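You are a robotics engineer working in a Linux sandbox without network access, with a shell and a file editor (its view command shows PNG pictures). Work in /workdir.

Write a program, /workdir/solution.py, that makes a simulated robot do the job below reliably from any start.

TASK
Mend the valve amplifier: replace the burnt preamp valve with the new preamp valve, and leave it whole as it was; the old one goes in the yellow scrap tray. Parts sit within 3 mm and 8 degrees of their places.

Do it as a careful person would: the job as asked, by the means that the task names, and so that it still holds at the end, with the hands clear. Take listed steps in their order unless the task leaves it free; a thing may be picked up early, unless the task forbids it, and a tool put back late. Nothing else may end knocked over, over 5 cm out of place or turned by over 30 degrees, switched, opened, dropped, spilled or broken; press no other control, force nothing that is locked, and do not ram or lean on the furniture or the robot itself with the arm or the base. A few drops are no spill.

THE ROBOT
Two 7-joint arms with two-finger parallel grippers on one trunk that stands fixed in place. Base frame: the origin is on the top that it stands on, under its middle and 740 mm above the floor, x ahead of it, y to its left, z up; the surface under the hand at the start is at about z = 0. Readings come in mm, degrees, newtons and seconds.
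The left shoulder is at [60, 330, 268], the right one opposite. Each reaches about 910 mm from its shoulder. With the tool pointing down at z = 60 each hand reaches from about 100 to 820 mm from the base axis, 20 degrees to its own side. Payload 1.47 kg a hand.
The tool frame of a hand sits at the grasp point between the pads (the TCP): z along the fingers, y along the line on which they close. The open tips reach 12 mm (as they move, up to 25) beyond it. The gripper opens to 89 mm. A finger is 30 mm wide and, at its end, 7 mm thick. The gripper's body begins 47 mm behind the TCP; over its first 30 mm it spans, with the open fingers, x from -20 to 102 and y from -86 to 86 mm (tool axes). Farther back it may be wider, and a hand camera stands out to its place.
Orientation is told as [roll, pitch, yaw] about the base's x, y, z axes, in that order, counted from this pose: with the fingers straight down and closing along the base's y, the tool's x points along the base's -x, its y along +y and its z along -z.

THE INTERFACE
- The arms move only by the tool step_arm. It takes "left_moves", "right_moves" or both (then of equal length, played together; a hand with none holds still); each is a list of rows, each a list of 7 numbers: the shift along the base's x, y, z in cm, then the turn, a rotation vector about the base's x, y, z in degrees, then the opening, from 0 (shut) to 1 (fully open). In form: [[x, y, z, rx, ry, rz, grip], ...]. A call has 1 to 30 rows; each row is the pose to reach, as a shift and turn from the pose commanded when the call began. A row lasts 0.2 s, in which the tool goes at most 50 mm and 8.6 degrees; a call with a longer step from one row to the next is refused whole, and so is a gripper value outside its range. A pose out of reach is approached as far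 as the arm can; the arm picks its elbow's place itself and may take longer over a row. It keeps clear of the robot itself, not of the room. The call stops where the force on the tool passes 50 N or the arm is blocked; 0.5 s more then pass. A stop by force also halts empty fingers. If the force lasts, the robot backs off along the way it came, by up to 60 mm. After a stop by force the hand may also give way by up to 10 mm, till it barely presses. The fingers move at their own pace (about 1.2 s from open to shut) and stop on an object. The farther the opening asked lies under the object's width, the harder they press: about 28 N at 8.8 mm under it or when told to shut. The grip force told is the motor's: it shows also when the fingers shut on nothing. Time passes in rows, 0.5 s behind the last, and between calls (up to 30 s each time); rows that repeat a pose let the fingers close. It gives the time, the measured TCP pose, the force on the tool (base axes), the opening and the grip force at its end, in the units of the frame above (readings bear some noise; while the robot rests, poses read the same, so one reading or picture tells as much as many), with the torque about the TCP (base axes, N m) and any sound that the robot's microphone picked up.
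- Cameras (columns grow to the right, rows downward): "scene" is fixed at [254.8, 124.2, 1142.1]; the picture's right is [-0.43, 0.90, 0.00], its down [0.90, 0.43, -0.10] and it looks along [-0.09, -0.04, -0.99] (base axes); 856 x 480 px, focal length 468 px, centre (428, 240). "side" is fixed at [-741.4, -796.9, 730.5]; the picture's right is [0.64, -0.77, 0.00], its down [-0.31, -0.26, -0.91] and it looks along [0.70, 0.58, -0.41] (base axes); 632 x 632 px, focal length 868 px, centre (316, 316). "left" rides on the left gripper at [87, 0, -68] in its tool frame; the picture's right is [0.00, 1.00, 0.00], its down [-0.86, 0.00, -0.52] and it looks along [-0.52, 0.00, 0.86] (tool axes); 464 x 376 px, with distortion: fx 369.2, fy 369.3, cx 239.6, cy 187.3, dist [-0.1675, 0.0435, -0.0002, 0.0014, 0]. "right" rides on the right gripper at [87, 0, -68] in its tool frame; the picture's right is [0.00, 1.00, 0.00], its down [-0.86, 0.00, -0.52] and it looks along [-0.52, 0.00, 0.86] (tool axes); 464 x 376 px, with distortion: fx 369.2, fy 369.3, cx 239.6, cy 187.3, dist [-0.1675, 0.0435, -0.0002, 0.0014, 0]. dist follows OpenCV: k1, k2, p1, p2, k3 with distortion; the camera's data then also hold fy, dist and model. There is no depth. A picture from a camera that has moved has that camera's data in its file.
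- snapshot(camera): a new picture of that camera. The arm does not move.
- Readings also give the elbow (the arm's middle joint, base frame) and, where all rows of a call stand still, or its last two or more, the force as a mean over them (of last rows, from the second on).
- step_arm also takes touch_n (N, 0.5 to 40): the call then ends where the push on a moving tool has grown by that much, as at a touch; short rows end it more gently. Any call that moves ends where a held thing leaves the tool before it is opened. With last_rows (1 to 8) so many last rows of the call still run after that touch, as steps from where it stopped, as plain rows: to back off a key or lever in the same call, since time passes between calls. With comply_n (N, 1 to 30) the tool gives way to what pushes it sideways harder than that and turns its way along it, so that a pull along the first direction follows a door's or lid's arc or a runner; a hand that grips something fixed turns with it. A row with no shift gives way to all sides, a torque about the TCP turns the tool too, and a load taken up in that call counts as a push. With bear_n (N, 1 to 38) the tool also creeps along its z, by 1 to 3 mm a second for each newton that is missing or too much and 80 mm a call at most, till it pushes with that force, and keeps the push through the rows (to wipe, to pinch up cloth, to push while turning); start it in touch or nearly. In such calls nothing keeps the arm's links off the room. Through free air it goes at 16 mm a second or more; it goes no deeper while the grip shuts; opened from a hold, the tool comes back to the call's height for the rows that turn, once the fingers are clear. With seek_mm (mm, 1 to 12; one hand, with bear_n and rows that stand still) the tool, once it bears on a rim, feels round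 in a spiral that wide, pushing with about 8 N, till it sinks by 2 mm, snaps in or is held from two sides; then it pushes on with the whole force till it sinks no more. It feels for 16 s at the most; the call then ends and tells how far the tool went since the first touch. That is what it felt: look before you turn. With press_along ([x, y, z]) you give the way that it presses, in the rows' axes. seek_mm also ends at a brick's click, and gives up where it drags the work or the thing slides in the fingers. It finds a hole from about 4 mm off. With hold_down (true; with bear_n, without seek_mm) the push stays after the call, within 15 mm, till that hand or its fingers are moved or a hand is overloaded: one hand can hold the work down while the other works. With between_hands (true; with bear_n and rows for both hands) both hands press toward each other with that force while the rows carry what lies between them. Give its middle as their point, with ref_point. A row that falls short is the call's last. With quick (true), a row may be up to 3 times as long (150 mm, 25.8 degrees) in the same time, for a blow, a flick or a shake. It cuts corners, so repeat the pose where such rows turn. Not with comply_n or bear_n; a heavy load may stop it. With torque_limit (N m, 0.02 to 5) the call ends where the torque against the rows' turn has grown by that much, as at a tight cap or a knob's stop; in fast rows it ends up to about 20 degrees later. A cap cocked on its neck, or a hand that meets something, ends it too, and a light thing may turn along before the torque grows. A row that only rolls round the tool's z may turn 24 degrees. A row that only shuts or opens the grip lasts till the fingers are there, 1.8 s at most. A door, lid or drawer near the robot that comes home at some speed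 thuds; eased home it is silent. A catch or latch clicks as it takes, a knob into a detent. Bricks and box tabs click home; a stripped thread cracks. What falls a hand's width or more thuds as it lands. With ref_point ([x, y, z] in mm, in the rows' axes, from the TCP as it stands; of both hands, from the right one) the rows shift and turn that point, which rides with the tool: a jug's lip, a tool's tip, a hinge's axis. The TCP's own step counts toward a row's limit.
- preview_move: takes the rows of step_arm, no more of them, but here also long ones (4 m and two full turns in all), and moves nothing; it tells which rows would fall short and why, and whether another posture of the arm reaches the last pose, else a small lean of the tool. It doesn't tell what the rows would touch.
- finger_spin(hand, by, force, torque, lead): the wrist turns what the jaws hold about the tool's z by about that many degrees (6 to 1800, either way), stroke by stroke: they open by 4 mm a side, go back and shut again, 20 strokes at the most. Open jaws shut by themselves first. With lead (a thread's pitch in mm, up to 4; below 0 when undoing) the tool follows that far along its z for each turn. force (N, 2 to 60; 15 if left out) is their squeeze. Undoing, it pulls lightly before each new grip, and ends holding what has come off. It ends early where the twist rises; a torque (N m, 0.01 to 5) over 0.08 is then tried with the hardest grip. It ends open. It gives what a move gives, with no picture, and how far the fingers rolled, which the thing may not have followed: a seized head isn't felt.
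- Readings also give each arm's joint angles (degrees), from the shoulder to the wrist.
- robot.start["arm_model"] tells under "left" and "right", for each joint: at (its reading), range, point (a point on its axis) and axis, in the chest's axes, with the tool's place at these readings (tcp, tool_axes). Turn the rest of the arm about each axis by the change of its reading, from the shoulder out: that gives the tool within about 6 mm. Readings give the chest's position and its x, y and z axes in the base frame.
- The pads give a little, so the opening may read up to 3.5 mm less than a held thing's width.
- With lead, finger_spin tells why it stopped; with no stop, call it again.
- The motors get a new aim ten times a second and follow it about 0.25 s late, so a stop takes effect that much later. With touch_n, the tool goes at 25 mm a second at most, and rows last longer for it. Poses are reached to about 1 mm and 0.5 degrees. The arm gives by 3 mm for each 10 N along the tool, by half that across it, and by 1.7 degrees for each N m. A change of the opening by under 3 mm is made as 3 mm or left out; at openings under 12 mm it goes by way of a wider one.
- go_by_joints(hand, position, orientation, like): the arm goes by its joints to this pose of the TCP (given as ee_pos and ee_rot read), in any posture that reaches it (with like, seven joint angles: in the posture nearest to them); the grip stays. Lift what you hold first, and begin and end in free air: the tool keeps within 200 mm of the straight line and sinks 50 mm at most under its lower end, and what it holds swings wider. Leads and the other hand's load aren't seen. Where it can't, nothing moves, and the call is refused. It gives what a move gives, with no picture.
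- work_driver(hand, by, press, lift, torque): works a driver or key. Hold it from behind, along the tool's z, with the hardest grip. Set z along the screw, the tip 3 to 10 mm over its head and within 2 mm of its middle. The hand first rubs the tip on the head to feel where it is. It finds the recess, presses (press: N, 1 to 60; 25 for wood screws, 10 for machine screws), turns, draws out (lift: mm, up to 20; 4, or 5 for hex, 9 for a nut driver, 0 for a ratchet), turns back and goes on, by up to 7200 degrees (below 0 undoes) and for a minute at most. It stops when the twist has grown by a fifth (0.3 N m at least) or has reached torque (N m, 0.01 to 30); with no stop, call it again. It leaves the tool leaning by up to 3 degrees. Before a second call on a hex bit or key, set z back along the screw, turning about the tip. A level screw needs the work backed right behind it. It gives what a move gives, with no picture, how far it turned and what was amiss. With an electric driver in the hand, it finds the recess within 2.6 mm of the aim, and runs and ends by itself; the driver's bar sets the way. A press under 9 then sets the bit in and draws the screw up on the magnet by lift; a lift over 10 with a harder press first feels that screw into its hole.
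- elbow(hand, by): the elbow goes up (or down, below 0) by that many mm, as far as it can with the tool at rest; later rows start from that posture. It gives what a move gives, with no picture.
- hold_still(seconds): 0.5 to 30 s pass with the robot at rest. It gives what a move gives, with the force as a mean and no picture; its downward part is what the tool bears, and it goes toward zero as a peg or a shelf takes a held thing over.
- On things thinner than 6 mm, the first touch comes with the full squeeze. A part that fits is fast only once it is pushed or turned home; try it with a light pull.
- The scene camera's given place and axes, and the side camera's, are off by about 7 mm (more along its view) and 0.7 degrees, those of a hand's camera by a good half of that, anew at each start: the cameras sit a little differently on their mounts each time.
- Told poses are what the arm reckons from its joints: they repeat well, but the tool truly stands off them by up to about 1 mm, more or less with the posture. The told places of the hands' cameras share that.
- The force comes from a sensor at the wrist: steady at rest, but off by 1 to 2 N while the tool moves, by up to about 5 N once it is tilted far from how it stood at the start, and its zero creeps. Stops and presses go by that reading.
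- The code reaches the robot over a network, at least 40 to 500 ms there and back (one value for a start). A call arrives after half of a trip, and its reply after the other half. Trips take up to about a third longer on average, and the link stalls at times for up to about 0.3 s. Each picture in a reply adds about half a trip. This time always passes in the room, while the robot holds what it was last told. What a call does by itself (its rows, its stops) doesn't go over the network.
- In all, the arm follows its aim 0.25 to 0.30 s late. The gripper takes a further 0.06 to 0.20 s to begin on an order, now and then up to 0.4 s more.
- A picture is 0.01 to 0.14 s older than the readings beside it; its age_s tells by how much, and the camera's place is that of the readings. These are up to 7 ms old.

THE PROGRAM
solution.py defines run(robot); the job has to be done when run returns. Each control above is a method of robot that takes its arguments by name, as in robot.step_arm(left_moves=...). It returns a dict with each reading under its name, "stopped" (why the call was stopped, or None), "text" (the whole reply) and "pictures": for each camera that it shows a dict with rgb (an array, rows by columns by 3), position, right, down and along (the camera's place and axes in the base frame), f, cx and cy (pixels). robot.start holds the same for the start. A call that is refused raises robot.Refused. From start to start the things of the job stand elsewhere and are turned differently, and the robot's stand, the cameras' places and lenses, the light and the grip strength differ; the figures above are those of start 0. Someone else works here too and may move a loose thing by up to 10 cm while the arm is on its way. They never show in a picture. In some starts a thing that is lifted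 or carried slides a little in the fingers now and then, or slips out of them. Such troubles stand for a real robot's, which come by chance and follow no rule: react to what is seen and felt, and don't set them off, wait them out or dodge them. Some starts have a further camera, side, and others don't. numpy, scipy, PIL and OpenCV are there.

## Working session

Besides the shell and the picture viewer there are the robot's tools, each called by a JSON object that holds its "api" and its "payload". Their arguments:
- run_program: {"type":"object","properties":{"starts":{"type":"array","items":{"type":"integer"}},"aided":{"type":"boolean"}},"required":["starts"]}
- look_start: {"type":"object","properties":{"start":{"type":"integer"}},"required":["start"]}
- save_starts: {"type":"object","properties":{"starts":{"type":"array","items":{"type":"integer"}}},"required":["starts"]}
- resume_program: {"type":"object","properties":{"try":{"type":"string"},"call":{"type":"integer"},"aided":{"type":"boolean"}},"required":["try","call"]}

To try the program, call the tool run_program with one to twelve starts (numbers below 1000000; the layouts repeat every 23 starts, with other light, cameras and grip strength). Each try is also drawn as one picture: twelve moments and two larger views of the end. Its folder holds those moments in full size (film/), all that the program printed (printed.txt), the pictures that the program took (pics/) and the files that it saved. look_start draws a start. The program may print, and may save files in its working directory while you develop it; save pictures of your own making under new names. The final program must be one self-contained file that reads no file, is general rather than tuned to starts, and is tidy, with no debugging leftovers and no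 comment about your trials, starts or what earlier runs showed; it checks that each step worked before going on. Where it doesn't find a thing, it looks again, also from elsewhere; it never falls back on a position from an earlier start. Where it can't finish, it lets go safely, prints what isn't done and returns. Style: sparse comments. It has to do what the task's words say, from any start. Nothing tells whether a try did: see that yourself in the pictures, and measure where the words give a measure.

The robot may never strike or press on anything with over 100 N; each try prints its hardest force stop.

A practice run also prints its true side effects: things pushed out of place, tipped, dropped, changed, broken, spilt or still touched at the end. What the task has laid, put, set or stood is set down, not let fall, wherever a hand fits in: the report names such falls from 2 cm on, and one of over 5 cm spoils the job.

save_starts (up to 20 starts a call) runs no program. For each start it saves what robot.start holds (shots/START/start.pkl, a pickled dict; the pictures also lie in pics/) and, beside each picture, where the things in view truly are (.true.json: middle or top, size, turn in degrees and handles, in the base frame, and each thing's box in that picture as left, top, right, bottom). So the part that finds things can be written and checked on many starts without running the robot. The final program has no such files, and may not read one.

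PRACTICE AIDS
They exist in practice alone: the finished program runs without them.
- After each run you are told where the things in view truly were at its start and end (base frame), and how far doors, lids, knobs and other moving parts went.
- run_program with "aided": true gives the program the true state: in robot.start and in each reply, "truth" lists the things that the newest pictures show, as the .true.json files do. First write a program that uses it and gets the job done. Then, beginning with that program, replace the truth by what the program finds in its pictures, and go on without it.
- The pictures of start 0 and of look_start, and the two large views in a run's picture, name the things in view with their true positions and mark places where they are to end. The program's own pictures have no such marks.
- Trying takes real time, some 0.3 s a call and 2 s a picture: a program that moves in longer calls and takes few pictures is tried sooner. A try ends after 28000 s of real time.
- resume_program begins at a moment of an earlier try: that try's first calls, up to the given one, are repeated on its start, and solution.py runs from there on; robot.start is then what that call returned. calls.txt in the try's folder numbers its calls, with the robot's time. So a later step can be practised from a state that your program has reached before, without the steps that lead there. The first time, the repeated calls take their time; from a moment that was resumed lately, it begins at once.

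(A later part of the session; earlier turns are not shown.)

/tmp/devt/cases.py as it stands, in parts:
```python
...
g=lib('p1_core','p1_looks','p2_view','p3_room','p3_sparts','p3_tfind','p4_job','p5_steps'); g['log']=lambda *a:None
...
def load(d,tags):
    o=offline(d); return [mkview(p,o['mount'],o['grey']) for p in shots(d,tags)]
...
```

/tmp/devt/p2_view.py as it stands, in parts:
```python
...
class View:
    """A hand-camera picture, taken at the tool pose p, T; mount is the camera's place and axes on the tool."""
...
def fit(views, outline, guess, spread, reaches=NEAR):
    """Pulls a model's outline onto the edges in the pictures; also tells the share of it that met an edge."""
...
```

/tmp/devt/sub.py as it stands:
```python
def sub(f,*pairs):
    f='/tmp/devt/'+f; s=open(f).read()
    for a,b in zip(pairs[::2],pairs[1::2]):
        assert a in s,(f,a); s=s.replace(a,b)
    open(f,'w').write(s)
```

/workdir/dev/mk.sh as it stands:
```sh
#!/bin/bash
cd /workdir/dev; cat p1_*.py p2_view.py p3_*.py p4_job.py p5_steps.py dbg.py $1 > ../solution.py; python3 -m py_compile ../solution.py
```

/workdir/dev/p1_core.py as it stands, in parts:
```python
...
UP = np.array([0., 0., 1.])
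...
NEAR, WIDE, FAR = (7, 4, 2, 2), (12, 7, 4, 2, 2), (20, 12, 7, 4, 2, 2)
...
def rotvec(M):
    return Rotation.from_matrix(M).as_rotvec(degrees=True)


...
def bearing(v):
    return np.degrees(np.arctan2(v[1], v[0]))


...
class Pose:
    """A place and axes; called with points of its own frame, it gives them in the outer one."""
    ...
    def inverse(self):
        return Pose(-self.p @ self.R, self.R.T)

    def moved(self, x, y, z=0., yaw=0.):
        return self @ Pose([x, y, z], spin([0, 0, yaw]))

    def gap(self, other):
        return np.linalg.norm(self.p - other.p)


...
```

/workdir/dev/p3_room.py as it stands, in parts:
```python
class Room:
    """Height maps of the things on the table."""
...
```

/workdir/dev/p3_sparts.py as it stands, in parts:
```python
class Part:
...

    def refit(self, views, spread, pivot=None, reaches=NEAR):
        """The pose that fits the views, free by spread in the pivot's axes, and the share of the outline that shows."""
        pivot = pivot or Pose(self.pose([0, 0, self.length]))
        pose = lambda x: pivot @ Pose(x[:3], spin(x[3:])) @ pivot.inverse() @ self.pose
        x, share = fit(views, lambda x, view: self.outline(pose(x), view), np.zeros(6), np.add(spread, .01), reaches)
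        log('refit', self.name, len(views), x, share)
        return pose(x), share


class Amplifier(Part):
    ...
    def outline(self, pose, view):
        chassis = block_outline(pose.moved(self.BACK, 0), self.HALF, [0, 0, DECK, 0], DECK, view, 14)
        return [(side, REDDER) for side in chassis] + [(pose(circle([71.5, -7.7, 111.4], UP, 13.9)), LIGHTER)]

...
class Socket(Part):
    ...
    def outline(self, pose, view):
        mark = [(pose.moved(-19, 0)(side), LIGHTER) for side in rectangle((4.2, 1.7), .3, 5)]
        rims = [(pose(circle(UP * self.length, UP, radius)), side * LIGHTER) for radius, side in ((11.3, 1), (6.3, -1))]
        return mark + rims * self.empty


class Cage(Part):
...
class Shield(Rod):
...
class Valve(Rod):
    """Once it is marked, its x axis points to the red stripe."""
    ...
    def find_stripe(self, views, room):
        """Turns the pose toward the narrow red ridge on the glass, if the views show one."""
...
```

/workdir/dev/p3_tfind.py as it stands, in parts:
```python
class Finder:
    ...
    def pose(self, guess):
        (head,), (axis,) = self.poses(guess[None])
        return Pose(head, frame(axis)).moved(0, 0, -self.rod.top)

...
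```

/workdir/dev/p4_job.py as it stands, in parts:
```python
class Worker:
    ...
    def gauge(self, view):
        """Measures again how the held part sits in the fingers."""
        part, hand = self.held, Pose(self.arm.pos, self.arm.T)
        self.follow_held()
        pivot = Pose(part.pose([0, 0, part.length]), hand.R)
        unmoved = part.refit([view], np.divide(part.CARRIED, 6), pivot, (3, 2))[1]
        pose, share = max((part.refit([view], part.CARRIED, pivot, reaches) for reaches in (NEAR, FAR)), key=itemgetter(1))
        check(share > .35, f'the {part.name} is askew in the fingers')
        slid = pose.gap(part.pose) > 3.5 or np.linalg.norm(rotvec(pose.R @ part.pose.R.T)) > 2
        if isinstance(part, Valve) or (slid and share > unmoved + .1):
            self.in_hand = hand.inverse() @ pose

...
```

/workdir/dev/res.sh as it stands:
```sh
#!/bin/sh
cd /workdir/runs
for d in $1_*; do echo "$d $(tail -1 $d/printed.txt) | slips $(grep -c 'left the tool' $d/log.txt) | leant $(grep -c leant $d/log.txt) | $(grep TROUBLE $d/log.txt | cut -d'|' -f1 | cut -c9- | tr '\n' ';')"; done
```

```bash
cd /workdir/dev; ./res.sh 046; for s in 295 303 305; do echo == $s; grep -n -B3 -A3 TROUBLE ../runs/046_start$s/log.txt | cut -c1-330; done
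```

```text
046_start294 The amplifier is mended. | slips 0 | leant 0 | 
046_start295 The amplifier is mended. | slips 2 | leant 0 | the cage did not come up ;the cage did not come up ;
046_start296 The amplifier is mended. | slips 0 | leant 0 | 
046_start297 The amplifier is mended. | slips 0 | leant 0 | 
046_start298 The amplifier is mended. | slips 0 | leant 0 | 
046_start299 The amplifier is mended. | slips 0 | leant 0 | 
046_start300 The amplifier is mended. | slips 0 | leant 0 | 
046_start301 The amplifier is mended. | slips 0 | leant 0 | 
046_start302 The amplifier is mended. | slips 0 | leant 0 | 
046_start303 The amplifier is mended. | slips 2 | leant 0 | the cage did not come up ;the arm was stopped on its way ;the cage did not snap home ;
046_start304 The amplifier is mended. | slips 0 | leant 0 | 
046_start305 The amplifier is mended. | slips 1 | leant 0 | the arm was stopped on its way ;
== 295
196-179 snap cage_grip
197-refit cage 1 [-0.09  0.04  0.   -0.   -0.    0.05] 0.63 | T [294.0, 483.0, 55.0] -90.0 0
198-180 step l t 319.4 [294.1, 482.6, 142.5] [-0.1, 0.1, 90.0] F [0.1, -0.5, -0.2] M [0.06, 0.02, 0.01] w 0.0 J [0, -37, -33, 160, -23, 55, -104]  ['stopped in row 9 (left hand): the held thing left the tool; the commanded pose is now the measured one']
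199:TROUBLE the cage did not come up | T [292.0, 481.0, 55.0] -88.0 0
200-181 step l t 322.3 [293.9, 481.8, 242.8] [-0.1, 0.1, 90.0] F [0.0, -0.2, 0.0] M [0.03, 0.0, 0.01] w 0.0 J [0, -44, -26, 147, -18, 74, -104]  
201-183 step l t 325.0 [175.2, 429.8, 374.1] [-0.1, 0.1, 80.1] F [0.1, -0.1, -0.2] M [0.01, 0.02, 0.0] w 0.0 J [0, -66, -14, 134, -13, 109, -110]  
202-184 snap cage_far
--
223-198 snap cage_grip
224-refit cage 1 [-0.09 -0.08  0.    0.   -0.   -0.18] 0.61 | T [291.0, 481.0, 55.0] -88.0 0
225-199 step l t 349.9 [290.8, 481.3, 142.3] [0.1, 0.2, 91.7] F [0.2, 0.2, 0.4] M [-0.05, 0.03, 0.01] w 0.0 J [-12, -35, -21, 161, -15, 53, -109]  ['stopped in row 9 (left hand): the held thing left the tool; the commanded pose is now the measured one']
226:TROUBLE the cage did not come up | T [295.0, 481.0, 55.0] -89.0 0
227-200 step l t 352.9 [290.7, 481.1, 242.4] [0.0, 0.2, 91.7] F [0.0, -0.3, -0.3] M [0.03, 0.01, 0.01] w 0.0 J [-11, -42, -17, 148, -12, 72, -109]  
228-202 step l t 355.3 [209.5, 466.4, 400.4] [-0.1, 0.1, 80.3] F [0.3, -0.2, -0.2] M [0.01, 0.05, -0.01] w 0.0 J [-9, -53, -14, 126, -12, 105, -121]  
229-203 snap cage_far
== 303
162-140 snap cage_grip
163-refit cage 1 [-0.57  0.29  0.   -0.   -0.    0.34] 0.3 | T [270.0, 516.0, 55.0] -90.0 0
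164-141 step l t 278.6 [269.7, 514.7, 144.5] [-0.1, 0.2, 89.5] F [0.2, 0.0, -0.3] M [-0.02, 0.03, -0.02] w 0.0 J [11, -49, -51, 158, -40, 65, -98]  ['stopped in row 9 (left hand): the held thing left the tool; the commanded pose is now the measured one']
165:TROUBLE the cage did not come up | T [271.0, 515.0, 55.0] -91.0 0
166-142 step l t 281.8 [270.0, 514.6, 244.5] [-0.1, 0.2, 89.5] F [0.0, 0.1, -0.2] M [-0.02, 0.0, -0.02] w 0.0 J [11, -54, -39, 146, -31, 82, -100]  
167-143 elbo l t 283.7 [270.1, 514.4, 244.0] [0.0, 0.3, 89.5] F [0.0, -0.1, -0.1] M [0.0, 0.01, -0.02] w 0.0 J [-33, -39, -6, 148, -4, 71, -127] {'by': 120} ['left hand out of reach, approached as far as the arm can: row 1']
168-145 step l t 286.6 [162.8, 439.8, 367.5] [-0.1, 0.5, 94.9] F [0.1, -0.1, 0.1] M [-0.01, 0.02, -0.01] w 0.0 J [-36, -62, -4, 137, -3, 105, -124]  
--
191-refit cage 1 [-0.26 -0.06  0.    0.   -0.   -0.15] 0.64 | T [271.0, 515.0, 55.0] -91.0 0
192-161 step l t 315.7 [270.8, 515.0, 142.9] [0.1, 0.3, 89.3] F [0.3, 0.0, -3.2] M [-0.01, 0.04, -0.02] w 12.0 J [-44, -31, 3, 160, 2, 51, -134]  
193-163 step l t 318.5 [261.3, 346.9, 229.2] [-0.2, -0.1, 89.3] F [0.1, -0.1, -0.2] M [0.01, 0.02, -0.02] w 0.0 J [-29, -62, 18, 159, 16, 82, -113]  ['stopped in row 6 (left hand): the held thing left the tool; the commanded pose is now the measured one']
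194:TROUBLE the arm was stopped on its way | T [279.0, 435.0, 55.0] -90.0 0
195-164 step l t 320.3 [261.4, 346.8, 260.3] [-0.1, 0.0, 89.3] F [0.0, -0.2, 0.0] M [0.04, 0.0, -0.02] w 0.0 J [-29, -61, 16, 154, 14, 86, -113]  
196-166 step l t 323.4 [226.3, 316.8, 393.3] [0.0, -0.2, 44.2] F [0.4, 0.0, -0.3] M [-0.01, 0.06, -0.02] w 0.0 J [-13, -58, 7, 131, 6, 106, -144]  
197-167 snap cage_far
--
234-194 step l t 396.0 [133.4, 80.2, 185.5] [1.3, -5.6, 85.6] F [-2.4, 16.1, 26.5] M [0.33, 0.01, -0.15] w 12.0 J [36, -43, 34, 153, 21, 71, -41] {'bear_n': 28} 
235-195 step l t 409.4 [136.6, 88.7, 185.5] [1.6, -5.1, 89.6] F [-4.6, 2.2, 9.0] M [-0.07, 0.15, -0.06] w 12.0 J [36, -44, 32, 155, 21, 71, -38] {'bear_n': 28, 'seek_mm': 3} ['the left tool went since the first touch: [3.2, 8.4, -0.1]']
236-196 step l t 410.7 [137.7, 89.6, 187.6] [1.4, -4.8, 89.8] F [-0.3, -3.0, -4.1] M [-0.33, 0.02, -0.03] w 12.0 J [36, -45, 31, 155, 21, 71, -38]  
237:TROUBLE the cage did not snap home | T [136.0, 93.0, 118.0] -90.0 1
238-197 step l t 413.3 [137.6, 89.0, 261.5] [1.3, -5.3, 89.8] F [0.1, 0.1, -3.0] M [-0.05, 0.01, -0.02] w 12.0 J [35, -46, 27, 144, 17, 84, -38]  
239-199 step l t 418.5 [269.4, 514.5, 149.9] [1.6, -7.3, 88.6] F [0.2, 0.0, -2.8] M [-0.02, 0.03, -0.01] w 12.0 J [8, -48, -44, 160, -43, 64, -94]  
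240-200 step l t 421.4 [270.6, 515.6, 128.6] [1.6, -7.2, 88.6] F [-0.5, -0.2, -1.2] M [-0.32, 0.06, -0.08] w 12.0 J [8, -45, -47, 161, -46, 60, -93] {'touch_n': 2} ["stopped in row 10 (left hand): the force on the tool changed by as much as was asked; the commanded pose now lies on the row's line, as far along as t"]
== 305
182-refit cage 1 [-0.62 -0.    0.    0.   -0.    0.06] 0.6 | T [255.0, 531.0, 55.0] -90.0 0
183-154 step l t 306.9 [255.3, 530.2, 142.7] [0.0, 0.0, 89.7] F [0.3, 0.6, -3.0] M [-0.1, 0.04, -0.01] w 12.0 J [-37, -32, -8, 161, -5, 51, -131]  ['head pan, tilt: [2.0, 69.7]']
184-156 step l t 309.8 [259.3, 376.3, 210.2] [-0.2, -0.4, 89.7] F [0.3, 0.6, 0.3] M [-0.08, 0.03, 0.0] w 0.0 J [-24, -59, 9, 162, 7, 76, -111]  ['head pan, tilt: [2.0, 69.7]', 'stopped in row 6 (left hand): the held thing left the tool; the commanded pose is now the measured one']
185:TROUBLE the arm was stopped on its way | T [269.0, 474.0, 55.0] -89.0 0
186-157 step l t 311.8 [259.1, 376.3, 259.6] [-0.2, -0.4, 89.7] F [0.2, 0.6, 0.3] M [-0.1, 0.02, -0.01] w 0.0 J [-24, -58, 7, 154, 6, 84, -111]  ['head pan, tilt: [2.0, 69.7]']
187-159 step l t 314.9 [223.9, 340.2, 398.7] [0.1, -0.3, 44.7] F [0.2, 0.7, 0.2] M [-0.1, 0.02, -0.01] w 0.0 J [-7, -57, 1, 130, 1, 106, -141]  ['head pan, tilt: [2.0, 69.7]']
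188-160 snap cage_far
```

```bash
cd /workdir/dev; sed -n 196,275p ../runs/046_start303/log.txt | cut -c1-300; ls ../runs/046_start303/ | tr '\n' ' '
```

```text
166 step l t 323.4 [226.3, 316.8, 393.3] [0.0, -0.2, 44.2] F [0.4, 0.0, -0.3] M [-0.01, 0.06, -0.02] w 0.0 J [-13, -58, 7, 131, 6, 106, -144]  
167 snap cage_far
169 step l t 327.6 [308.0, 258.4, 367.5] [-0.1, -0.2, 119.2] F [-0.1, 0.1, -0.1] M [-0.02, -0.01, -0.01] w 0.0 J [-42, -54, 30, 127, 25, 102, -79]  
170 snap cage_far
172 step l t 333.5 [315.0, 431.5, 367.6] [-0.1, -0.4, -120.8] F [0.1, -0.3, -0.1] M [0.05, 0.02, -0.01] w 0.0 J [-91, -56, 35, 124, 30, 105, -2]  
173 snap cage_far
handle 104 0.9071208 [279. 435.   0.]
refit cage 3 [-0.31  0.4   0.   -0.   -0.   -1.52] 0.81 | T [279.0, 435.0, 55.0] -90.0 0
handle 164.0 0.31015477 [432. 288.   0.]
refit cage 3 [-5.86 -6.41  0.   -0.    0.   -6.48] 0.18 | T [279.0, 435.0, 55.0] -90.0 0
handle 37 0.2860899 [300. 468.   0.]
refit cage 3 [-7.21 -5.38  0.   -0.    0.    9.76] 0.1 | T [279.0, 435.0, 55.0] -90.0 0
handle 37 0.2860899 [300. 468.   0.]
refit cage 3 [-1.9  -8.19 -0.    0.    0.    0.08] 0.11 | T [279.0, 435.0, 55.0] -90.0 0
174 step l t 338.0 [315.0, 431.4, 367.5] [-0.1, -0.3, -120.3] F [0.1, -0.2, -0.2] M [0.03, 0.01, -0.02] w 30.0 J [-91, -57, 35, 124, 30, 105, -1]  
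175 elbo l t 340.0 [314.7, 431.0, 367.3] [-0.3, -0.3, -120.5] F [0.2, 0.0, -0.2] M [-0.02, 0.03, -0.01] w 30.0 J [-36, -39, 9, 127, 5, 92, 30] {'by': 120} ['left hand out of reach, approached as far as the arm can: row 1']
177 step l t 345.8 [278.8, 434.7, 158.3] [-0.1, -0.3, 89.8] F [0.2, 0.0, 0.1] M [0.0, 0.03, -0.02] w 30.0 J [0, -48, -24, 164, -21, 62, -97]  
grasp 0.38 30 [278.69 435.4  116.  ] [-0.    0.   90.48] 42.0
178 snap cage_over
refit cage 1 [ 0.28 -0.18 -0.   -0.    0.   -0.03] 0.88 | T [279.0, 435.0, 55.0] -90.0 0
179 step l t 347.9 [278.8, 434.7, 158.5] [-0.1, -0.4, 89.9] F [0.2, -0.1, -0.1] M [0.01, 0.04, -0.02] w 30.0 J [0, -48, -24, 164, -21, 62, -97]  
180 step l t 350.8 [279.0, 434.6, 116.4] [-0.1, -0.3, 89.9] F [0.1, 0.0, -0.1] M [-0.01, 0.03, -0.01] w 30.0 J [-1, -42, -27, 169, -23, 52, -97] {'touch_n': 4} 
181 step l t 352.6 [278.9, 434.5, 116.3] [-0.1, -0.3, 89.9] F [-0.7, 0.0, 0.1] M [-0.07, 0.03, -0.06] w 12.0 J [-1, -42, -27, 169, -23, 52, -97]  
182 snap cage_grip
refit cage 1 [-0.46  0.06  0.   -0.   -0.    0.61] 0.7 | T [279.0, 435.0, 55.0] -90.0 0
183 step l t 355.9 [278.6, 434.7, 142.5] [-0.1, -0.3, 89.9] F [0.2, 0.1, -3.4] M [-0.02, 0.04, -0.01] w 12.0 J [0, -46, -26, 166, -22, 58, -97]  
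185 step l t 361.6 [135.0, 69.4, 276.1] [-0.1, -0.3, 89.9] F [0.4, -0.1, -3.2] M [0.01, 0.07, -0.02] w 12.0 J [33, -49, 29, 143, 21, 83, -39]  
186 snap cage_up
refit cage 1 [ 0.   -0.   -0.02  0.    0.03 -0.15] 0.01 | T [135.0, 70.0, 202.0] -90.0 0
refit cage 1 [-1.63  0.04 -3.76 -0.23 -0.97  0.86] 0.08 | T [135.0, 70.0, 202.0] -90.0 0
refit cage 1 [ 2.09 -0.31  7.86  1.82  7.34 -2.46] 0.55 | T [135.0, 70.0, 202.0] -90.0 0
187 step l t 364.1 [136.3, 69.6, 274.2] [1.8, -7.2, 87.5] F [0.0, 0.1, -3.2] M [-0.05, 0.01, -0.02] w 12.0 J [31, -42, 31, 138, 17, 86, -39]  
188 step l t 369.4 [135.0, 69.7, 208.9] [1.8, -7.3, 87.5] F [0.0, 0.2, -2.9] M [-0.06, 0.0, -0.02] w 12.0 J [33, -40, 35, 147, 20, 76, -39] {'touch_n': 4} 
189 step l t 371.3 [135.3, 69.9, 200.4] [1.8, -7.2, 87.5] F [-0.2, 0.2, -2.5] M [-0.11, 0.0, -0.02] w 12.0 J [33, -40, 35, 148, 20, 74, -39] {'touch_n': 4} ["stopped in row 5 (left hand): the force on the tool changed by as much as was asked; the commanded pose now lies on the row's line, as far alo
190 step l t 385.8 [133.4, 78.1, 192.3] [1.6, -5.2, 85.9] F [0.1, 0.4, -2.5] M [-0.08, 0.05, -0.01] w 12.0 J [36, -43, 33, 152, 21, 72, -41] {'bear_n': 6, 'seek_mm': 3} ['the left tool went since the first touch: [-2.0, 8.8, -6.9]', 'stopped in row 9 (left hand): it sank and bears again, or is held 
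191 step l t 387.2 [133.7, 78.0, 192.3] [1.5, -5.2, 85.9] F [0.1, 0.2, -3.2] M [-0.04, 0.03, -0.01] w 12.0 J [36, -43, 33, 152, 21, 72, -41] {'touch_n': 4} ["stopped in row 2 (left hand): the force on the tool changed by as much as was asked; the commanded pose now lies on the row's line, as far alo
192 step l t 390.1 [134.4, 79.9, 189.6] [1.4, -5.3, 85.7] F [-1.7, 14.1, 19.5] M [0.09, 0.0, -0.11] w 12.0 J [36, -43, 33, 153, 21, 71, -41] {'bear_n': 22} 
193 step l t 393.1 [134.3, 80.1, 189.0] [1.4, -5.4, 85.7] F [-2.4, 16.0, 24.0] M [0.25, 0.04, -0.13] w 12.0 J [36, -43, 33, 153, 21, 71, -41] {'bear_n': 25} 
194 step l t 396.0 [133.4, 80.2, 185.5] [1.3, -5.6, 85.6] F [-2.4, 16.1, 26.5] M [0.33, 0.01, -0.15] w 12.0 J [36, -43, 34, 153, 21, 71, -41] {'bear_n': 28} 
195 step l t 409.4 [136.6, 88.7, 185.5] [1.6, -5.1, 89.6] F [-4.6, 2.2, 9.0] M [-0.07, 0.15, -0.06] w 12.0 J [36, -44, 32, 155, 21, 71, -38] {'bear_n': 28, 'seek_mm': 3} ['the left tool went since the first touch: [3.2, 8.4, -0.1]']
196 step l t 410.7 [137.7, 89.6, 187.6] [1.4, -4.8, 89.8] F [-0.3, -3.0, -4.1] M [-0.33, 0.02, -0.03] w 12.0 J [36, -45, 31, 155, 21, 71, -38]  
TROUBLE the cage did not snap home | T [136.0, 93.0, 118.0] -90.0 1
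197 step l t 413.3 [137.6, 89.0, 261.5] [1.3, -5.3, 89.8] F [0.1, 0.1, -3.0] M [-0.05, 0.01, -0.02] w 12.0 J [35, -46, 27, 144, 17, 84, -38]  
199 step l t 418.5 [269.4, 514.5, 149.9] [1.6, -7.3, 88.6] F [0.2, 0.0, -2.8] M [-0.02, 0.03, -0.01] w 12.0 J [8, -48, -44, 160, -43, 64, -94]  
200 step l t 421.4 [270.6, 515.6, 128.6] [1.6, -7.2, 88.6] F [-0.5, -0.2, -1.2] M [-0.32, 0.06, -0.08] w 12.0 J [8, -45, -47, 161, -46, 60, -93] {'touch_n': 2} ["stopped in row 10 (left hand): the force on the tool changed by as much as was asked; the commanded pose now lies on the row's line, as fa
201 step l t 422.9 [270.7, 515.7, 128.7] [1.6, -7.3, 88.6] F [-0.3, 0.1, 0.0] M [-0.02, -0.03, -0.02] w 25.6 J [8, -45, -47, 161, -46, 59, -93]  
202 step l t 424.9 [270.2, 514.9, 170.5] [1.6, -7.3, 88.6] F [0.0, 0.1, -0.3] M [-0.01, 0.01, -0.01] w 25.6 J [8, -50, -41, 158, -41, 68, -95]  
203 step l t 426.2 [270.2, 515.0, 170.4] [1.6, -7.3, 88.6] F [0.0, -0.1, -0.3] M [0.01, 0.0, -0.01] w 29.6 J [8, -50, -41, 158, -41, 68, -95]  
204 elbo l t 428.0 [270.6, 514.8, 170.6] [1.6, -7.2, 88.6] F [0.1, 0.1, -0.1] M [-0.01, 0.01, -0.01] w 29.6 J [-29, -38, -6, 160, -13, 55, -119] {'by': 120} ['left hand out of reach, approached as far as the arm can: row 1']
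206 step l t 429.9 [270.9, 517.3, 161.0] [-0.4, -0.1, 90.4] F [0.1, -0.3, 0.0] M [0.03, 0.02, -0.01] w 29.6 J [-28, -34, -13, 158, -8, 55, -123]  
grasp 0.0 30 [270.47 516.5  118.  ] [ 0.   -0.   90.02] 42.0
207 snap cage_over
refit cage 1 [-1.41  2.93 -0.   -0.    0.   -0.92] 0.64 | T [269.0, 522.0, 55.0] -91.0 0
208 step l t 431.9 [269.4, 518.3, 159.7] [-0.4, -0.2, 89.4] F [0.5, -0.1, 0.0] M [0.01, 0.09, -0.01] w 29.6 J [-28, -34, -13, 159, -9, 55, -125]  
209 step l t 434.9 [268.8, 520.1, 118.5] [-0.4, -0.2, 89.4] F [0.4, -0.2, -0.1] M [0.02, 0.07, -0.01] w 29.6 J [-28, -29, -15, 162, -10, 45, -125] {'touch_n': 4} 
210 step l t 436.6 [268.9, 520.1, 118.6] [-0.4, -0.2, 89.4] F [0.4, -0.5, 0.9] M [-0.06, 0.04, -0.09] w 12.0 J [-28, -29, -15, 162, -10, 45, -125]  
211 snap cage_grip
refit cage 1 [-0.98  0.28  0.   -0.   -0.    0.27] 0.28 | T [269.0, 521.0, 55.0] -91.0 0
212 step l t 440.0 [269.1, 520.2, 144.7] [-0.4, -0.2, 89.4] F [0.2, -0.2, -3.2] M [0.02, 0.03, -0.01] w 12.0 J [-28, -33, -14, 160, -10, 51, -125]  
214 step l t 445.0 [135.1, 70.9, 275.9] [-0.4, -0.1, 90.1] F [0.2, 0.1, -3.1] M [-0.03, 0.05, -0.01] w 12.0 J [-1, -71, 43, 140, 41, 101, -64]  
215 snap cage_up
refit cage 1 [-0.   -0.   -0.15  0.    0.27  0.02] 0.05 | T [135.0, 72.0, 207.0] -90.0 0
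refit cage 1 [-1.58  0.11  5.27 -0.48  4.11  1.15] 0.54 | T [135.0, 72.0, 207.0] -90.0 0
refit cage 1 [-2.62 -0.03  7.7   0.2   0.44 -0.08] 0.66 | T [135.0, 72.0, 207.0] -90.0 0
216 step l t 447.2 [135.5, 67.9, 274.2] [0.0, -0.4, 90.1] F [0.2, 0.2, -2.9] M [-0.03, 0.04, 0.0] w 12.0 J [-1, -71, 44, 139, 41, 101, -64]  
217 step l t 452.6 [135.3, 68.3, 208.9] [-0.1, -0.4, 90.1] F [0.4, 0.0, -2.8] M [0.0, 0.07, 0.0] w 12.0 J [0, -75, 51, 148, 49, 95, -65] {'touch_n': 4} 
218 step l t 455.6 [135.4, 67.9, 185.2] [0.0, -0.3, 90.1] F [0.3, 0.0, -2.3] M [-0.01, 0.06, -0.01] w 12.0 J [2, -75, 54, 151, 52, 92, -65] {'touch_n': 4} ["stopped in row 10 (left hand): the force on the tool changed by as much as was asked; the commanded pose now lies on the row's line, as far alo
219 step l t 458.6 [135.2, 68.3, 183.9] [-0.1, -0.4, 90.1] F [-3.2, 7.9, 18.9] M [0.19, 0.13, 0.01] w 12.0 J [2, -75, 55, 152, 52, 92, -65] {'bear_n': 22} ['heard: snap']
220 step l t 459.9 [135.2, 68.4, 183.9] [-0.1, -0.4, 90.1] F [-0.9, 3.0, 6.6] M [0.05, 0.23, 0.02] w 12.0 J [2, -75, 55, 152, 52, 91, -64]  
221 step l t 461.6 [135.2, 68.4, 183.8] [0.0, -0.4, 90.1] F [0.3, -0.1, 0.1] M [0.01, 0.05, -0.02] w 25.6 J [2, -74, 55, 152, 52, 91, -64]  
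222 step l t 463.6 [135.8, 68.4, 222.1] [0.0, -0.4, 90.1] F [0.2, 0.0, -0.2] M [-0.01, 0.04, -0.01] w 25.6 J [1, -73, 49, 147, 46, 95, -64]  
223 snap cage_home
refit cage 1 [ 0.38  0.09 -0.02 -0.    0.    0.01] 0.94 | T [135.0, 70.0, 115.0] -90.0 0
off [ 0.38  0.09 -0.02] 0.01 0.94 | T [135.0, 70.0, 115.0] -90.0 0
224 step l t 466.0 [135.7, 68.4, 320.2] [-0.1, -0.3, 90.1] F [0.4, -0.2, -0.1] M [0.02, 0.07, -0.02] w 25.6 J [-2, -67, 39, 132, 37, 105, -63]  
calls.txt film film.png log.txt pics pics.pkl printed.txt solution.py v005_survey.png v007_survey.png v009_survey.png v012_cage_round.png v015_cage_round.png v018_cage_round.png v022_cage_over.png v026_cage_grip.png v037_shield_over.png v041_shield_grip.png v051_burnt_valve_over.png v058_tray.png v066_tray.png v069_tray.png v073_new_valve_far.png v076_new_valve_far.png v079_new_valve_far.png v082_new_valve_near.png v085_new_valve_near.png v088_new_valve_near.png v091_new_valve_near.png v095_new_valve_over.png v099_new_valve_grip.png v104_socket.png v111_new_valve_home.png v113_new_valve_home.png v117_shield_over.png v121_shield_grip.png v125_shield_up.png v132_shield_home.png v136_cage_over.png v140_cage_grip.png v146_cage_far.png v149_cage_far.png v152_cage_far.png v156_cage_over.png v160_cage_grip.png v167_cage_far.png v170_cage_far.png v173_cage_far.png v178_cage_over.png v182_cage_grip.png v186_cage_up.png v207_cage_over.png v211_cage_grip.png v215_cage_up.png v223_cage_home.png 
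```

```bash
cd /workdir/dev; cat cases.py; cat cagesets.py; cat t_cage.py; cat t_gauge.py; cat hook_cage.py; cat ds.py | head -60
```

```text
import sys,pickle,os; sys.path.insert(0,'/workdir/dev')
from ds import *
import types
g=lib('p1_core','p1_looks','p2_view','p3_room','p3_sparts','p3_tfind','p4_job','p5_steps'); g['log']=lambda *a:None
N={'v':'new preamp valve','d':'new preamp valve','s':'valve shield','o':'burnt preamp valve'}
START=pickle.load(open('/workdir/shots/0/start.pkl','rb'))
def offline(d):
    """mount, grey, room things for a run"""
    f=f'/tmp/cache_{d}.pkl'
    if os.path.exists(f): return pickle.load(open(f,'rb'))
    S=[p for p in shots(d) if p['tag']=='survey']
    job=g['Job'](types.SimpleNamespace(start=START))
    job.shots=[(p['pic'],np.array(p['pos'],float),g['camera_axes'](p['pic'])@TOLD[1].T) for p in S]; job.told=TOLD
    pictures=[s[0] for s in job.shots]; job.mount=g['measure_mount'](pictures,TOLD); job.grey=np.median([g['light_and_hue'](p['rgb'])[1] for p in pictures],(0,1,2))
    far=job.map_table(); near=[mkview(p,job.mount,job.grey) for p in shots(d,['cage_round','cage'])[:3]]
    try: job.align(far,near); job.map_table()
    except g['Trouble'] as e: print(d,'no align',len(near))
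    out=dict(mount=job.mount,grey=job.grey,things={k:v.astype(np.float16) for k,v in job.room.things.items()},bare=job.room.bare)
    pickle.dump(out,open(f,'wb')); return out
def mkview(p,mount,grey):
    q=p['pic']; T=np.array([q[k] for k in('right','down','along')]).T@TOLD[1].T
    v=g['View'](q,np.array(p['pos'],float),T,mount,p['w'],grey); v.info=p; return v
def load(d,tags):
    o=offline(d); return [mkview(p,o['mount'],o['grey']) for p in shots(d,tags)]
def room_of(d,cage=True):
    o=offline(d); r=g['Room'](); r.things={k:v.astype(float) for k,v in o['things'].items()}; r.bare=o['bare']
    r.put('x' if cage else 'cage'); return r
RUNS=[d.split('/')[-1] for d in sorted(glob.glob('/workdir/runs/01[0-4]_*'))]
def cases(runs=RUNS):
    for d in runs:
        P=pickle.load(open(f'/workdir/runs/{d}/pics.pkl','rb'))
        for k in 'vsod':
            T=[t for p in P if p['tag'] in(k+'far',k+'near') for t in p['truth'] if t['name']==N[k]]
            if T: yield d,k,T[-1]
from cases import *
globals().update({k:v for k,v in g.items() if k!='log'})
def cage_sets(first=1,runs='0[23]*'):
    for d in sorted(x.split('/')[-1] for x in glob.glob('/workdir/runs/'+runs)):
        f=f'/workdir/runs/{d}/pics.pkl'
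        if not os.path.exists(f): continue
        P=pickle.load(open(f,'rb'))
        if not P[0]['truth'] or not any(p['tag']=='cage_far' for p in P): continue
        groups=[]; last=None
        for p in P:
            if p['tag'] in('cage_far','cage_near'):
                if last==p['tag'] and len(groups[-1])<3: groups[-1].append(p)
                else: groups.append([p])
            last=p['tag']
        S=None; seen=[]
        for ps in groups:
            T=[t for p in ps for t in p['truth'] if t['name']=='valve cage']
            if not T: continue
            key=(T[0]['centre'],ps[0]['tag'])
            if seen.count(key)>=first: continue
            seen.append(key)
            S=S or shots(d); o=offline(d)
            yield d,ps[0]['tag'],T[0],[mkview(p,o['mount'],o['grey']) for p in S if p['n'] in [q['n'] for q in ps]]
if __name__=='__main__':
    ims=[]
    for d,tag,t,V in cage_sets():
        print(d,tag,t['centre'],t['yaw'],t['tilt'],len(V))
        if t['tilt']>10 and len(ims)<24:
            v=V[len(ims)//2%3]; level=np.median(v.light[v.mask('grey')])
            dark=cv2.morphologyEx(v.light,cv2.MORPH_OPEN,np.ones((7,7)))-level
            cue=np.clip(-dark/.5-1,-1,1)*(np.linalg.norm(v.hue,axis=-1)<.25)
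            im=np.uint8(np.dstack([cue*127+128]*3)*v.clear[...,None]); im[v.mask('wood')]=(255,160,0)
            ims+=[np.uint8(np.clip(v.rgb*1.3,0,255)),im]
    mont(ims,'/tmp/m1.png',6,.5)
from cagesets import *
import types
for d,tag,t,V in cage_sets():
    job=g['Job'](types.SimpleNamespace(start=START)); job.room=room_of(d,False)
    job.cage.pose=Pose([t['centre'][0]+40,t['centre'][1]-50,0]); job.look_round=lambda *a:V
    job.places_round=lambda p:[p]
    L=[]; g['log']=lambda *a:L.append(a)
    try: job.locate_cage(); c=job.cage; r=f"err {np.round(c.middle()-t['centre'],1)} yaw {bearing(c.pose.R[:,1])-180:.1f} up {c.pose.R[2,2]:.0f}"
    except g['Trouble'] as e: r='none'
    print(d,t['centre'],t['yaw'],t['tilt'],r,' '.join(f"h{a[2]:.2f}" if a[0]=='handle' else f"[{a[4]:.2f}]" for a in L if a[0]!='TAG'))
from cases import *
globals().update({k:v for k,v in g.items() if k!='log'})
import glob
np.set_printoptions(precision=1,suppress=True)
rng=np.random.default_rng(0)
for d in sorted(x.split('/')[-1] for x in glob.glob('/workdir/runs/0*') if x.split('/')[-1]>'015' and glob.glob(x+'/*_up.png')):
  for P,nm,tag,h in((Cage,'valve cage','cage',55),(Shield,'valve shield','shield',28.5)):
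    V=load(d,[tag+'_grip',tag+'_up'])
    for a,b in zip(V,V[1:]):
        if not b.info['tag'].endswith('up') or nm not in a.info['t'] or nm not in b.info['t']: continue
        t=a.info['t'][nm]; c=P(); c.pose=Pose([*t['centre'][:2],0]).moved(0,0,0,t['yaw']+90)
        c.pose,s0=c.refit([a],np.add(c.GRIPPED,[0,.5,0,0,0,0]),Pose(c.pose([0,0,c.length]),a.T),(12,7,4,2,2))
        c.pose=Pose(b.p,b.T)@Pose(a.p,a.T).inverse()@c.pose; prior=c.pose
        piv=Pose(c.pose([0,0,c.length]),b.T)
        still=c.refit([b],[.3,.3,.5,.1,.1,.3],piv,(3,2))[1]
        out=[]
        for reaches in ((20,12,7,4,2,2),(7,4,2,2)):
            pose,share=c.refit([b],c.CARRIED,piv,reaches); out.append(f'{share:.2f} {pose.p-prior.p} {rotvec(pose.R@prior.R.T)}')
        t=b.info['t'].get(nm)
        print(d[:3],d[9:],tag,'grip %.2f still %.2f |'%(s0,still),*out,'| T',(np.array(t['centre'])-prior([0,0,h])),t['yaw'],t['tilt'])
        if tag=='cage' and '-s' in sys.argv:
          for k in range(4):
            x=rng.normal(size=6)*[1.5,0,2,0,4,0]; c.pose=piv@Pose(x[:3],spin(x[3:]))@piv.inverse()@prior
            still=c.refit([b],[.3,.3,.5,.1,.1,.3],piv,(3,2))[1]; pose,share=c.refit([b],c.CARRIED,piv,(20,12,7,4,2,2))
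            print('     slide',c.pose.p-prior.p,'still %.2f moved %.2f'%(still,share),pose.p-prior.p)

def hook(job):
    rng=np.random.default_rng(int(job.robot.start['pictures']['left']['rgb'].sum()))
    spy=job.robot; real=spy.__getattr__('step_arm')
    k=int(rng.integers(0,2))
    plan=[['cage',k,int(rng.integers(14,30)) if k else int(rng.integers(17,33))]]
    log('PLAN',plan); st=dict(last=None,count={})
    def step(**kw):
        part=job.held; rows=kw['left_moves']
        if part is not st['last'] and part: st['count'][part.name]=st['count'].get(part.name,-1)+1
        st['last']=part
        for pl in plan:
            if part and pl[0]==part.name and st['count'][part.name]>=pl[1] and len(kw)==1 and rows[0][6]==0 and len(rows)>2:
                if pl[2]>=len(rows): pl[2]-=len(rows); continue
                k=pl[2]; plan.remove(pl)
                rows=rows[:k]+[r[:6]+[(part.span+12)/OPEN] for r in (rows+rows[-1:]*2)[k:k+2]]
                real(left_moves=rows); o=real(left_moves=[[0,0,0,0,0,0,0]]); log('DROP',part.name,o['left_ee_pos'])
                return dict(o,stopped='left the tool')
        return real(**kw)
    spy.step_arm=step
    job.take_shield_off=job.fit_new_valve=job.put_shield_on=lambda:None
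    job.scrap_old_valve=lambda:log('EMPTY TRAY',job.scrapped())
import pickle,glob,numpy as np,cv2,sys
sys.path.insert(0,'/workdir/dev')
from cam import Cam
from mont import mont
def shots(d,tags=None):
    d=glob.glob('/workdir/runs/'+d)[0]; out=[]
    for p in pickle.load(open(d+'/pics.pkl','rb')):
        if tags and p['tag'] not in tags: continue
        if p['cam']!='left' and not tags: continue
        q=dict(p['pic']); q['rgb']=cv2.imread(f"{d}/v{p['n']:03d}_{p['tag']}.png")[...,::-1].copy()
        p['pic']=q; p['c']=Cam(q); p['run']=d.split('/')[-1]
        p['t']={t['name']+('_top' if 'top' in t else ''):t for t in p['truth'] or []}
        out.append(p)
    return out
def crop(p,X,mm=45,size=220,gain=1.6,img=None):
    c=p['c']; u,v=c.px(X)[0]; r=mm*369/np.linalg.norm(np.array(X)-c.o); s=size/(2*r)
    M=np.array([[s,0,size/2-s*u],[0,s,size/2-s*v]])
    im=cv2.warpAffine(c.rgb if img is None else img,M,(size,size),flags=cv2.INTER_CUBIC)
    return np.clip(im*float(gain),0,255).astype(np.uint8)
FULL=['008_start1','009_start3','009_start7','009_start10','009_start13','009_start16']
ALL=FULL+['009_start5','009_start18','009_start19']
import os
def lib(*parts):
    g={}
    exec(''.join(open(f'/workdir/dev/{p}.py').read() for p in parts),g); return g
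def told_of(d):
    n=int(d.split('start')[1]); s=pickle.load(open(f'/workdir/shots/{n}/start.pkl','rb')); return s
def draw(view,curves,gain=1.5,scale=2,col=(0,255,0)):
    im=cv2.resize(np.clip(view.rgb*gain,0,255).astype(np.uint8),None,fx=scale,fy=scale,interpolation=cv2.INTER_CUBIC)
    for pts in curves:
        for u,v in view.pixel(pts):
            if abs(u)<2000 and abs(v)<2000: cv2.circle(im,(int((u+.5)*scale*16-8),int((v+.5)*scale*16-8)),16,col,-1,cv2.LINE_AA,4)
    return im
TOLD=(np.array([86.5,0,-68.]),np.array([[0,1,0],[-.8560,0,-.5170],[-.5170,0,.8560]]).T)
def view_of(g,p,mount=TOLD):
    q=p['pic']; T=np.array([q[k] for k in('right','down','along')]).T@TOLD[1].T
    return g['View'](q,np.array(p['pos'],float),T,mount,p['w'])
def views_of(g,d,tags=None):
    S=shots(d); m=g['measure_mount']([p['pic'] for p in S if p['w']>88 and p['tag'] in('survey','vfar','cage')],TOLD)
    out=[]
    for p in S:
        if tags is None or p['tag'] in tags:
            v=view_of(g,p,m); v.info=p; out.append(v)
    return out
```

View /workdir/runs/046_start303/v186_cage_up.png

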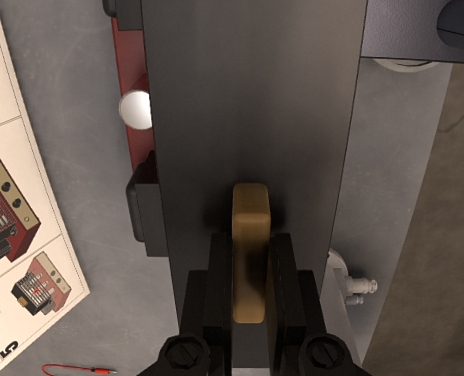

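```bash
cd /workdir/dev; cat > t_gauge2.py <<'E'
from cases import *
globals().update({k:v for k,v in g.items() if k!='log'})
import glob
np.set_printoptions(precision=1,suppress=True)
out=[]
for d in sorted(x.split('/')[-1] for x in glob.glob('/workdir/runs/0*') if x.split('/')[-1]>'023' and glob.glob(x+'/*_up.png')):
  try:
   for P,nm,tag,h in((Cage,'valve cage','cage',55),(Shield,'valve shield','shield',28.5)):
    V=load(d,[tag+'_grip',tag+'_up'])
    for a,b in zip(V,V[1:]):
        if not b.info['tag'].endswith('up') or not a.info['tag'].endswith('grip') or nm not in a.info['t'] or nm not in b.info['t']: continue
        t=a.info['t'][nm]; c=P(); c.pose=Pose([*t['centre'][:2],round(t['centre'][2]-h)]).moved(0,0,0,t['yaw']+90)
        c.pose,s0=c.refit([a],np.add(c.GRIPPED,[0,.5,0,0,0,0]),Pose(c.pose([0,0,c.length]),a.T),(12,7,4,2,2))
        prior=Pose(b.p,b.T)@Pose(a.p,a.T).inverse()@c.pose
        out.append((d,tag,prior,b,b.info['t'][nm],h))
  except Exception as e: print(d,e)
for o in out: del o[3].info
import copyreg
pickle.dump([(d,tag,(p.p,p.R),b.__dict__,t,h) for d,tag,p,b,t,h in out],open('/tmp/gauge.pkl','wb')); print(len(out))
E
OMP_NUM_THREADS=1 timeout 570 python3 t_gauge2.py
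```

```text
260
```

```bash
cd /workdir/dev; cat > t_gauge3.py <<'E'
from cases import *
globals().update({k:v for k,v in g.items() if k!='log'})
np.set_printoptions(precision=1,suppress=True)
D=pickle.load(open('/tmp/gauge.pkl','rb'))
for d,tag,p,bd,t,h in D:
    b=View.__new__(View); b.__dict__=bd; prior=Pose(*p); c=Cage() if tag=='cage' else Shield(); c.pose=prior
    piv=Pose(c.pose([0,0,c.length]),b.T)
    still=c.refit([b],np.divide(c.CARRIED,6),piv,(3,2))[1]
    old=max((c.refit([b],c.CARRIED,piv,r) for r in (NEAR,FAR)),key=itemgetter(1))
    F=[]
    for drop in (0,4,8,12,16):
        c.pose=Pose(-drop*UP)@prior
        F.append(c.refit([b],c.CARRIED,Pose(c.pose([0,0,c.length]),b.T),NEAR))
    new=max(F,key=itemgetter(1))
    e=np.array(t['centre'])-prior([0,0,h])
    f=lambda o:f"{o[1]:.2f} {o[0]([0,0,h])-prior([0,0,h])} {rotvec(o[0].R@prior.R.T)}"
    slid=lambda o:(o[0].gap(prior)>3.5 or np.linalg.norm(rotvec(o[0].R@prior.R.T))>2) and o[1]>still+.1
    if abs(e).max()>2.5 or t['tilt']>1 or slid(old) or slid(new) or new[1]<.45:
        print(d[:3],d[9:],tag,'T',e,t['yaw'],t['tilt'],'still %.2f | old'%still,f(old),slid(old),'| new',f(new),slid(new),np.round([x[1] for x in F],2).tolist())
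E
OMP_NUM_THREADS=1 timeout 570 python3 t_gauge3.py
```

```text
023 26 cage T [-0.3 -1.1 -2.8] -90.0 0 still 0.08 | old 0.67 [ 0.1  0.2 -4.4] [-0.4 -0.1 -0.2] True | new 0.69 [ 0.2  0.3 -4.4] [-0.4 -0.2 -0.2] True [0.67, 0.69, 0.69, 0.69, 0.03]
023 26 shield T [ 1.2  0.3 -0. ] -97.0 2 still 0.29 | old 0.50 [-1.2  0.   0.2] [-0.2  2.9  0. ] True | new 0.50 [-1.2  0.   0.2] [-0.2  2.9  0. ] True [0.5, 0.05, 0.1, 0.15, 0.06]
023 27 shield T [ 0.2  0.1 -0.1] -104.0 0 still 0.25 | old 0.25 [-0.  0. -0.] [ 0.2  0.2 -0. ] False | new 0.25 [-0.  0. -0.] [ 0.2  0.2 -0. ] False [0.25, 0.07, 0.06, 0.12, 0.1]
023 27 shield T [ 0.4 -0.2 -0.2] -120.0 0 still 0.25 | old 0.25 [-0.3  0.  -0.1] [ 0.1  0.7 -0. ] False | new 0.25 [-0.3  0.  -0.1] [ 0.1  0.7 -0. ] False [0.25, 0.06, 0.07, 0.13, 0.12]
023 27 shield T [ 0.8 -0.3 -0.1] -120.0 0 still 0.21 | old 0.25 [-0.1  0.1 -0.1] [ 0.3  0.4 -0. ] False | new 0.25 [-0.1  0.1 -0.1] [ 0.3  0.4 -0. ] False [0.25, 0.03, 0.08, 0.11, 0.1]
023 27 shield T [0.7 0.5 0.1] -120.0 0 still 0.25 | old 0.25 [ 0.2 -0.   0.1] [-0.1 -0.3  0. ] False | new 0.25 [ 0.2 -0.   0.1] [-0.1 -0.3  0. ] False [0.25, 0.06, 0.06, 0.12, 0.09]
023 29 shield T [0.5 0.3 0.9] -90.0 0 still 0.00 | old 0.00 [ 0.  0. -0.] [-0.  0. -0.] False | new 0.05 [  0.3   0.  -16. ] [ 0.1 -1.   0. ] False [0.0, 0.02, 0.02, 0.04, 0.05]
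023 29 shield T [0.8 0.8 0. ] -90.0 0 still 0.18 | old 0.18 [ 0.  -0.  -0.1] [-0.2 -0.  -0. ] False | new 0.18 [ 0.  -0.  -0.1] [-0.2 -0.  -0. ] False [0.18, 0.01, 0.03, 0.12, 0.06]
023 29 shield T [-0.4 -0.3  0.5] -90.0 0 still 0.00 | old 0.00 [-0. -0. -0.] [0. 0. 0.] False | new 0.07 [  0.1  -0.  -11. ] [-0.   0.2  0. ] False [0.0, 0.03, 0.02, 0.07, 0.06]
023 29 shield T [-0.4 -0.3  0.1] -90.0 0 still 0.00 | old 0.00 [ 0. -0. -0.] [ 0. -0.  0.] False | new 0.10 [ -0.   -0.1 -16.6] [-0.1 -0.3  0. ] False [0.0, 0.08, 0.01, 0.08, 0.1]
027 81 cage T [ 0.3 -0.7 -6.4] -90.0 0 still 0.11 | old 0.66 [-0.2 -0.1 -6.9] [-0.4  0.1  0. ] True | new 0.66 [-0.2 -0.1 -6.8] [-0.4  0.1 -0. ] True [0.58, 0.64, 0.66, 0.66, 0.18]
028 89 cage T [-0.6  0.6 -6.3] -90.0 0 still 0.08 | old 0.51 [ 0.3 -2.1 -4.9] [-2.1 -0.2  0.8] True | new 0.65 [-0.2  0.2 -6.1] [-0.   0.2 -0.1] True [0.29, 0.65, 0.65, 0.65, 0.24]
028 89 shield T [-0.2  0.2  0.8] -80.0 0 still 0.57 | old 0.71 [-1.9  0.2  1. ] [ 0.5  2.6 -0. ] True | new 0.71 [-1.9  0.2  1. ] [ 0.5  2.6 -0. ] True [0.71, 0.06, 0.06, 0.15, 0.07]
030 7 cage T [-1.2 -0.1 -7.1] -90.0 0 still 0.02 | old 0.67 [ 0.  -0.3 -7.2] [-0.4 -0.  -0. ] True | new 0.72 [ 0.  -0.2 -7.3] [-0.5  0.  -0. ] True [0.67, 0.68, 0.68, 0.7, 0.72]
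031 209 cage T [ 0.   0.5 -4.6] -90.0 0 still 0.03 | old 0.67 [-0.8  0.5 -5.1] [-0.2  0.7  0.2] True | new 0.67 [-0.8  0.6 -5.2] [-0.2  0.7  0.2] True [0.67, 0.67, 0.67, 0.67, 0.21]
032 223 cage T [-0.8 -0.5 -2.6] -90.0 0 still 0.10 | old 0.60 [-0.6  0.5 -3.3] [-0.1  0.5  0.3] False | new 0.62 [-0.6  0.7 -3.4] [-0.   0.5  0.2] True [0.6, 0.6, 0.62, 0.33, 0.16]
033 230 cage T [ 0.2 -0.4 -8.3] -90.0 0 still 0.08 | old 0.55 [ 0.5 -3.6 -7. ] [-2.6 -0.4  1.3] True | new 0.68 [ 0.2 -0.1 -9. ] [ 0.1 -0.2  0. ] True [0.1, 0.67, 0.68, 0.68, 0.68]
034 258 cage T [ 0.1 -0.3 -6.6] -89.0 0 still 0.08 | old 0.51 [-0.2 -2.3 -6.3] [-2.2  0.2  1. ] True | new 0.63 [-0.3  0.1 -7.5] [-0.4  0.3  0.2] True [0.21, 0.52, 0.63, 0.63, 0.63]
035 247 cage T [  0.1   0.3 -10.9] -90.0 1 still 0.08 | old 0.46 [ 0.7 -3.2 -8.7] [-3.  -0.6  1.5] True | new 0.64 [  0.1   0.8 -10.8] [ 0.3 -0.1  0.2] True [0.1, 0.5, 0.64, 0.64, 0.64]
039 7 cage T [-0.5 -0.3 -9.2] -90.0 0 still 0.08 | old 0.52 [ 1.3 -6.1 -6.3] [-5.2 -1.1  1.9] True | new 0.68 [-0.2 -0.  -9.9] [-0.2  0.2  0.1] True [0.07, 0.66, 0.66, 0.68, 0.68]
046 303 cage T [ -0.1  -0.6 -12.8] -90.0 0 still 0.01 | old 0.72 [  0.1  -0.1 -12.6] [-0.  -0.1  0. ] True | new 0.80 [  0.    0.2 -13. ] [ 0.1  0.  -0.1] True [0.01, 0.56, 0.72, 0.76, 0.8]
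046 303 cage T [-0.4 -0.3 -5.3] -90.0 0 still 0.00 | old 0.70 [ 0.1  0.2 -5.8] [-0.4 -0.1  0.1] True | new 0.70 [ 0.1  0.2 -5.8] [-0.4 -0.1  0.1] True [0.7, 0.68, 0.68, 0.7, 0.7]
```

```bash
cd /workdir/dev; python3 - <<'E'
from sub import sub
sub('p3_sparts.py','''    def refit(self, views, spread, pivot=None, reaches=NEAR):''','''    def refit(self, views, spread, pivot=None, reaches=NEAR, slide=0):''',
'''        x, share = fit(views, lambda x, view: self.outline(pose(x), view), np.zeros(6), np.add(spread, .01), reaches)''',
'''        outline = lambda x, view: self.outline(pose(x), view)
        x, share = fit(views, outline, [0, 0, slide, 0, 0, 0], np.add(spread, .01), reaches)''')
sub('p4_job.py','''        pose, share = max((part.refit([view], part.CARRIED, pivot, reaches) for reaches in (NEAR, FAR)), key=itemgetter(1))
''','''        fits = [part.refit([view], part.CARRIED, pivot, NEAR, slide) for slide in range(0, 17, 4)]
        pose, share = max(*fits, part.refit([view], part.CARRIED, pivot, FAR), key=itemgetter(1))
''')
E
cat > t_gauge4.py <<'E'
from cases import *
globals().update({k:v for k,v in g.items() if k!='log'})
import glob
np.set_printoptions(precision=1,suppress=True)
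for d in sorted(x.split('/')[-1] for x in glob.glob('/workdir/runs/0[34]*') if glob.glob(x+'/*_socket.png')):
    V=load(d,['new_valve_grip','socket'])
    for a,b in zip(V,V[1:]):
        nm='new preamp valve'
        if b.info['tag']!='socket' or a.info['tag']=='socket' or nm not in b.info['t'] or nm not in a.info['t']: continue
        t=a.info['t'][nm]; c=Valve('new valve'); c.pose=Pose([*t['centre'][:2],round(t['centre'][2]-27)]); c.pose.p[:2]=a.p[:2]
        if not c.find_stripe([a],Room()): print(d,'no stripe'); continue
        c.pose,s0=c.refit([a],c.GRIPPED,Pose(c.pose([0,0,c.length]),a.T),WIDE)
        prior=c.pose=Pose(b.p,b.T)@Pose(a.p,a.T).inverse()@c.pose
        c.find_stripe([b],Room()); prior=c.pose
        piv=Pose(c.pose([0,0,c.length]),b.T)
        old=max((c.refit([b],c.CARRIED,piv,r) for r in (NEAR,FAR)),key=itemgetter(1))
        F=[c.refit([b],c.CARRIED,piv,NEAR,s) for s in range(0,17,4)]
        new=max(*F,c.refit([b],c.CARRIED,piv,FAR),key=itemgetter(1))
        t=b.info['t'][nm]; e=t['centre'][2]-prior([0,0,27])[2]
        f=lambda o:f"{o[1]:.2f} {o[0].p[2]-prior.p[2]:.1f} {bearing(o[0].R[:,0])%360-180-(t['yaw']+90):.1f}"
        if abs(e)>2 or abs(old[0].p[2]-new[0].p[2])>1 or abs(new[0].p[2]-prior.p[2]-e)>2.5: print(d,'T %.1f'%e,'old',f(old),'new',f(new),np.round([x[1] for x in F],2).tolist())
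E
OMP_NUM_THREADS=1 timeout 570 python3 t_gauge4.py
```

```text
031_start202 T -2.4 old 0.92 -2.8 -0.7 new 0.92 -2.8 -0.7 [0.88, 0.88, 0.53, 0.48, 0.15]
040_start263 T -3.4 old 0.85 -2.9 0.7 new 0.85 -2.9 0.7 [0.76, 0.81, 0.5, 0.46, 0.1]
```

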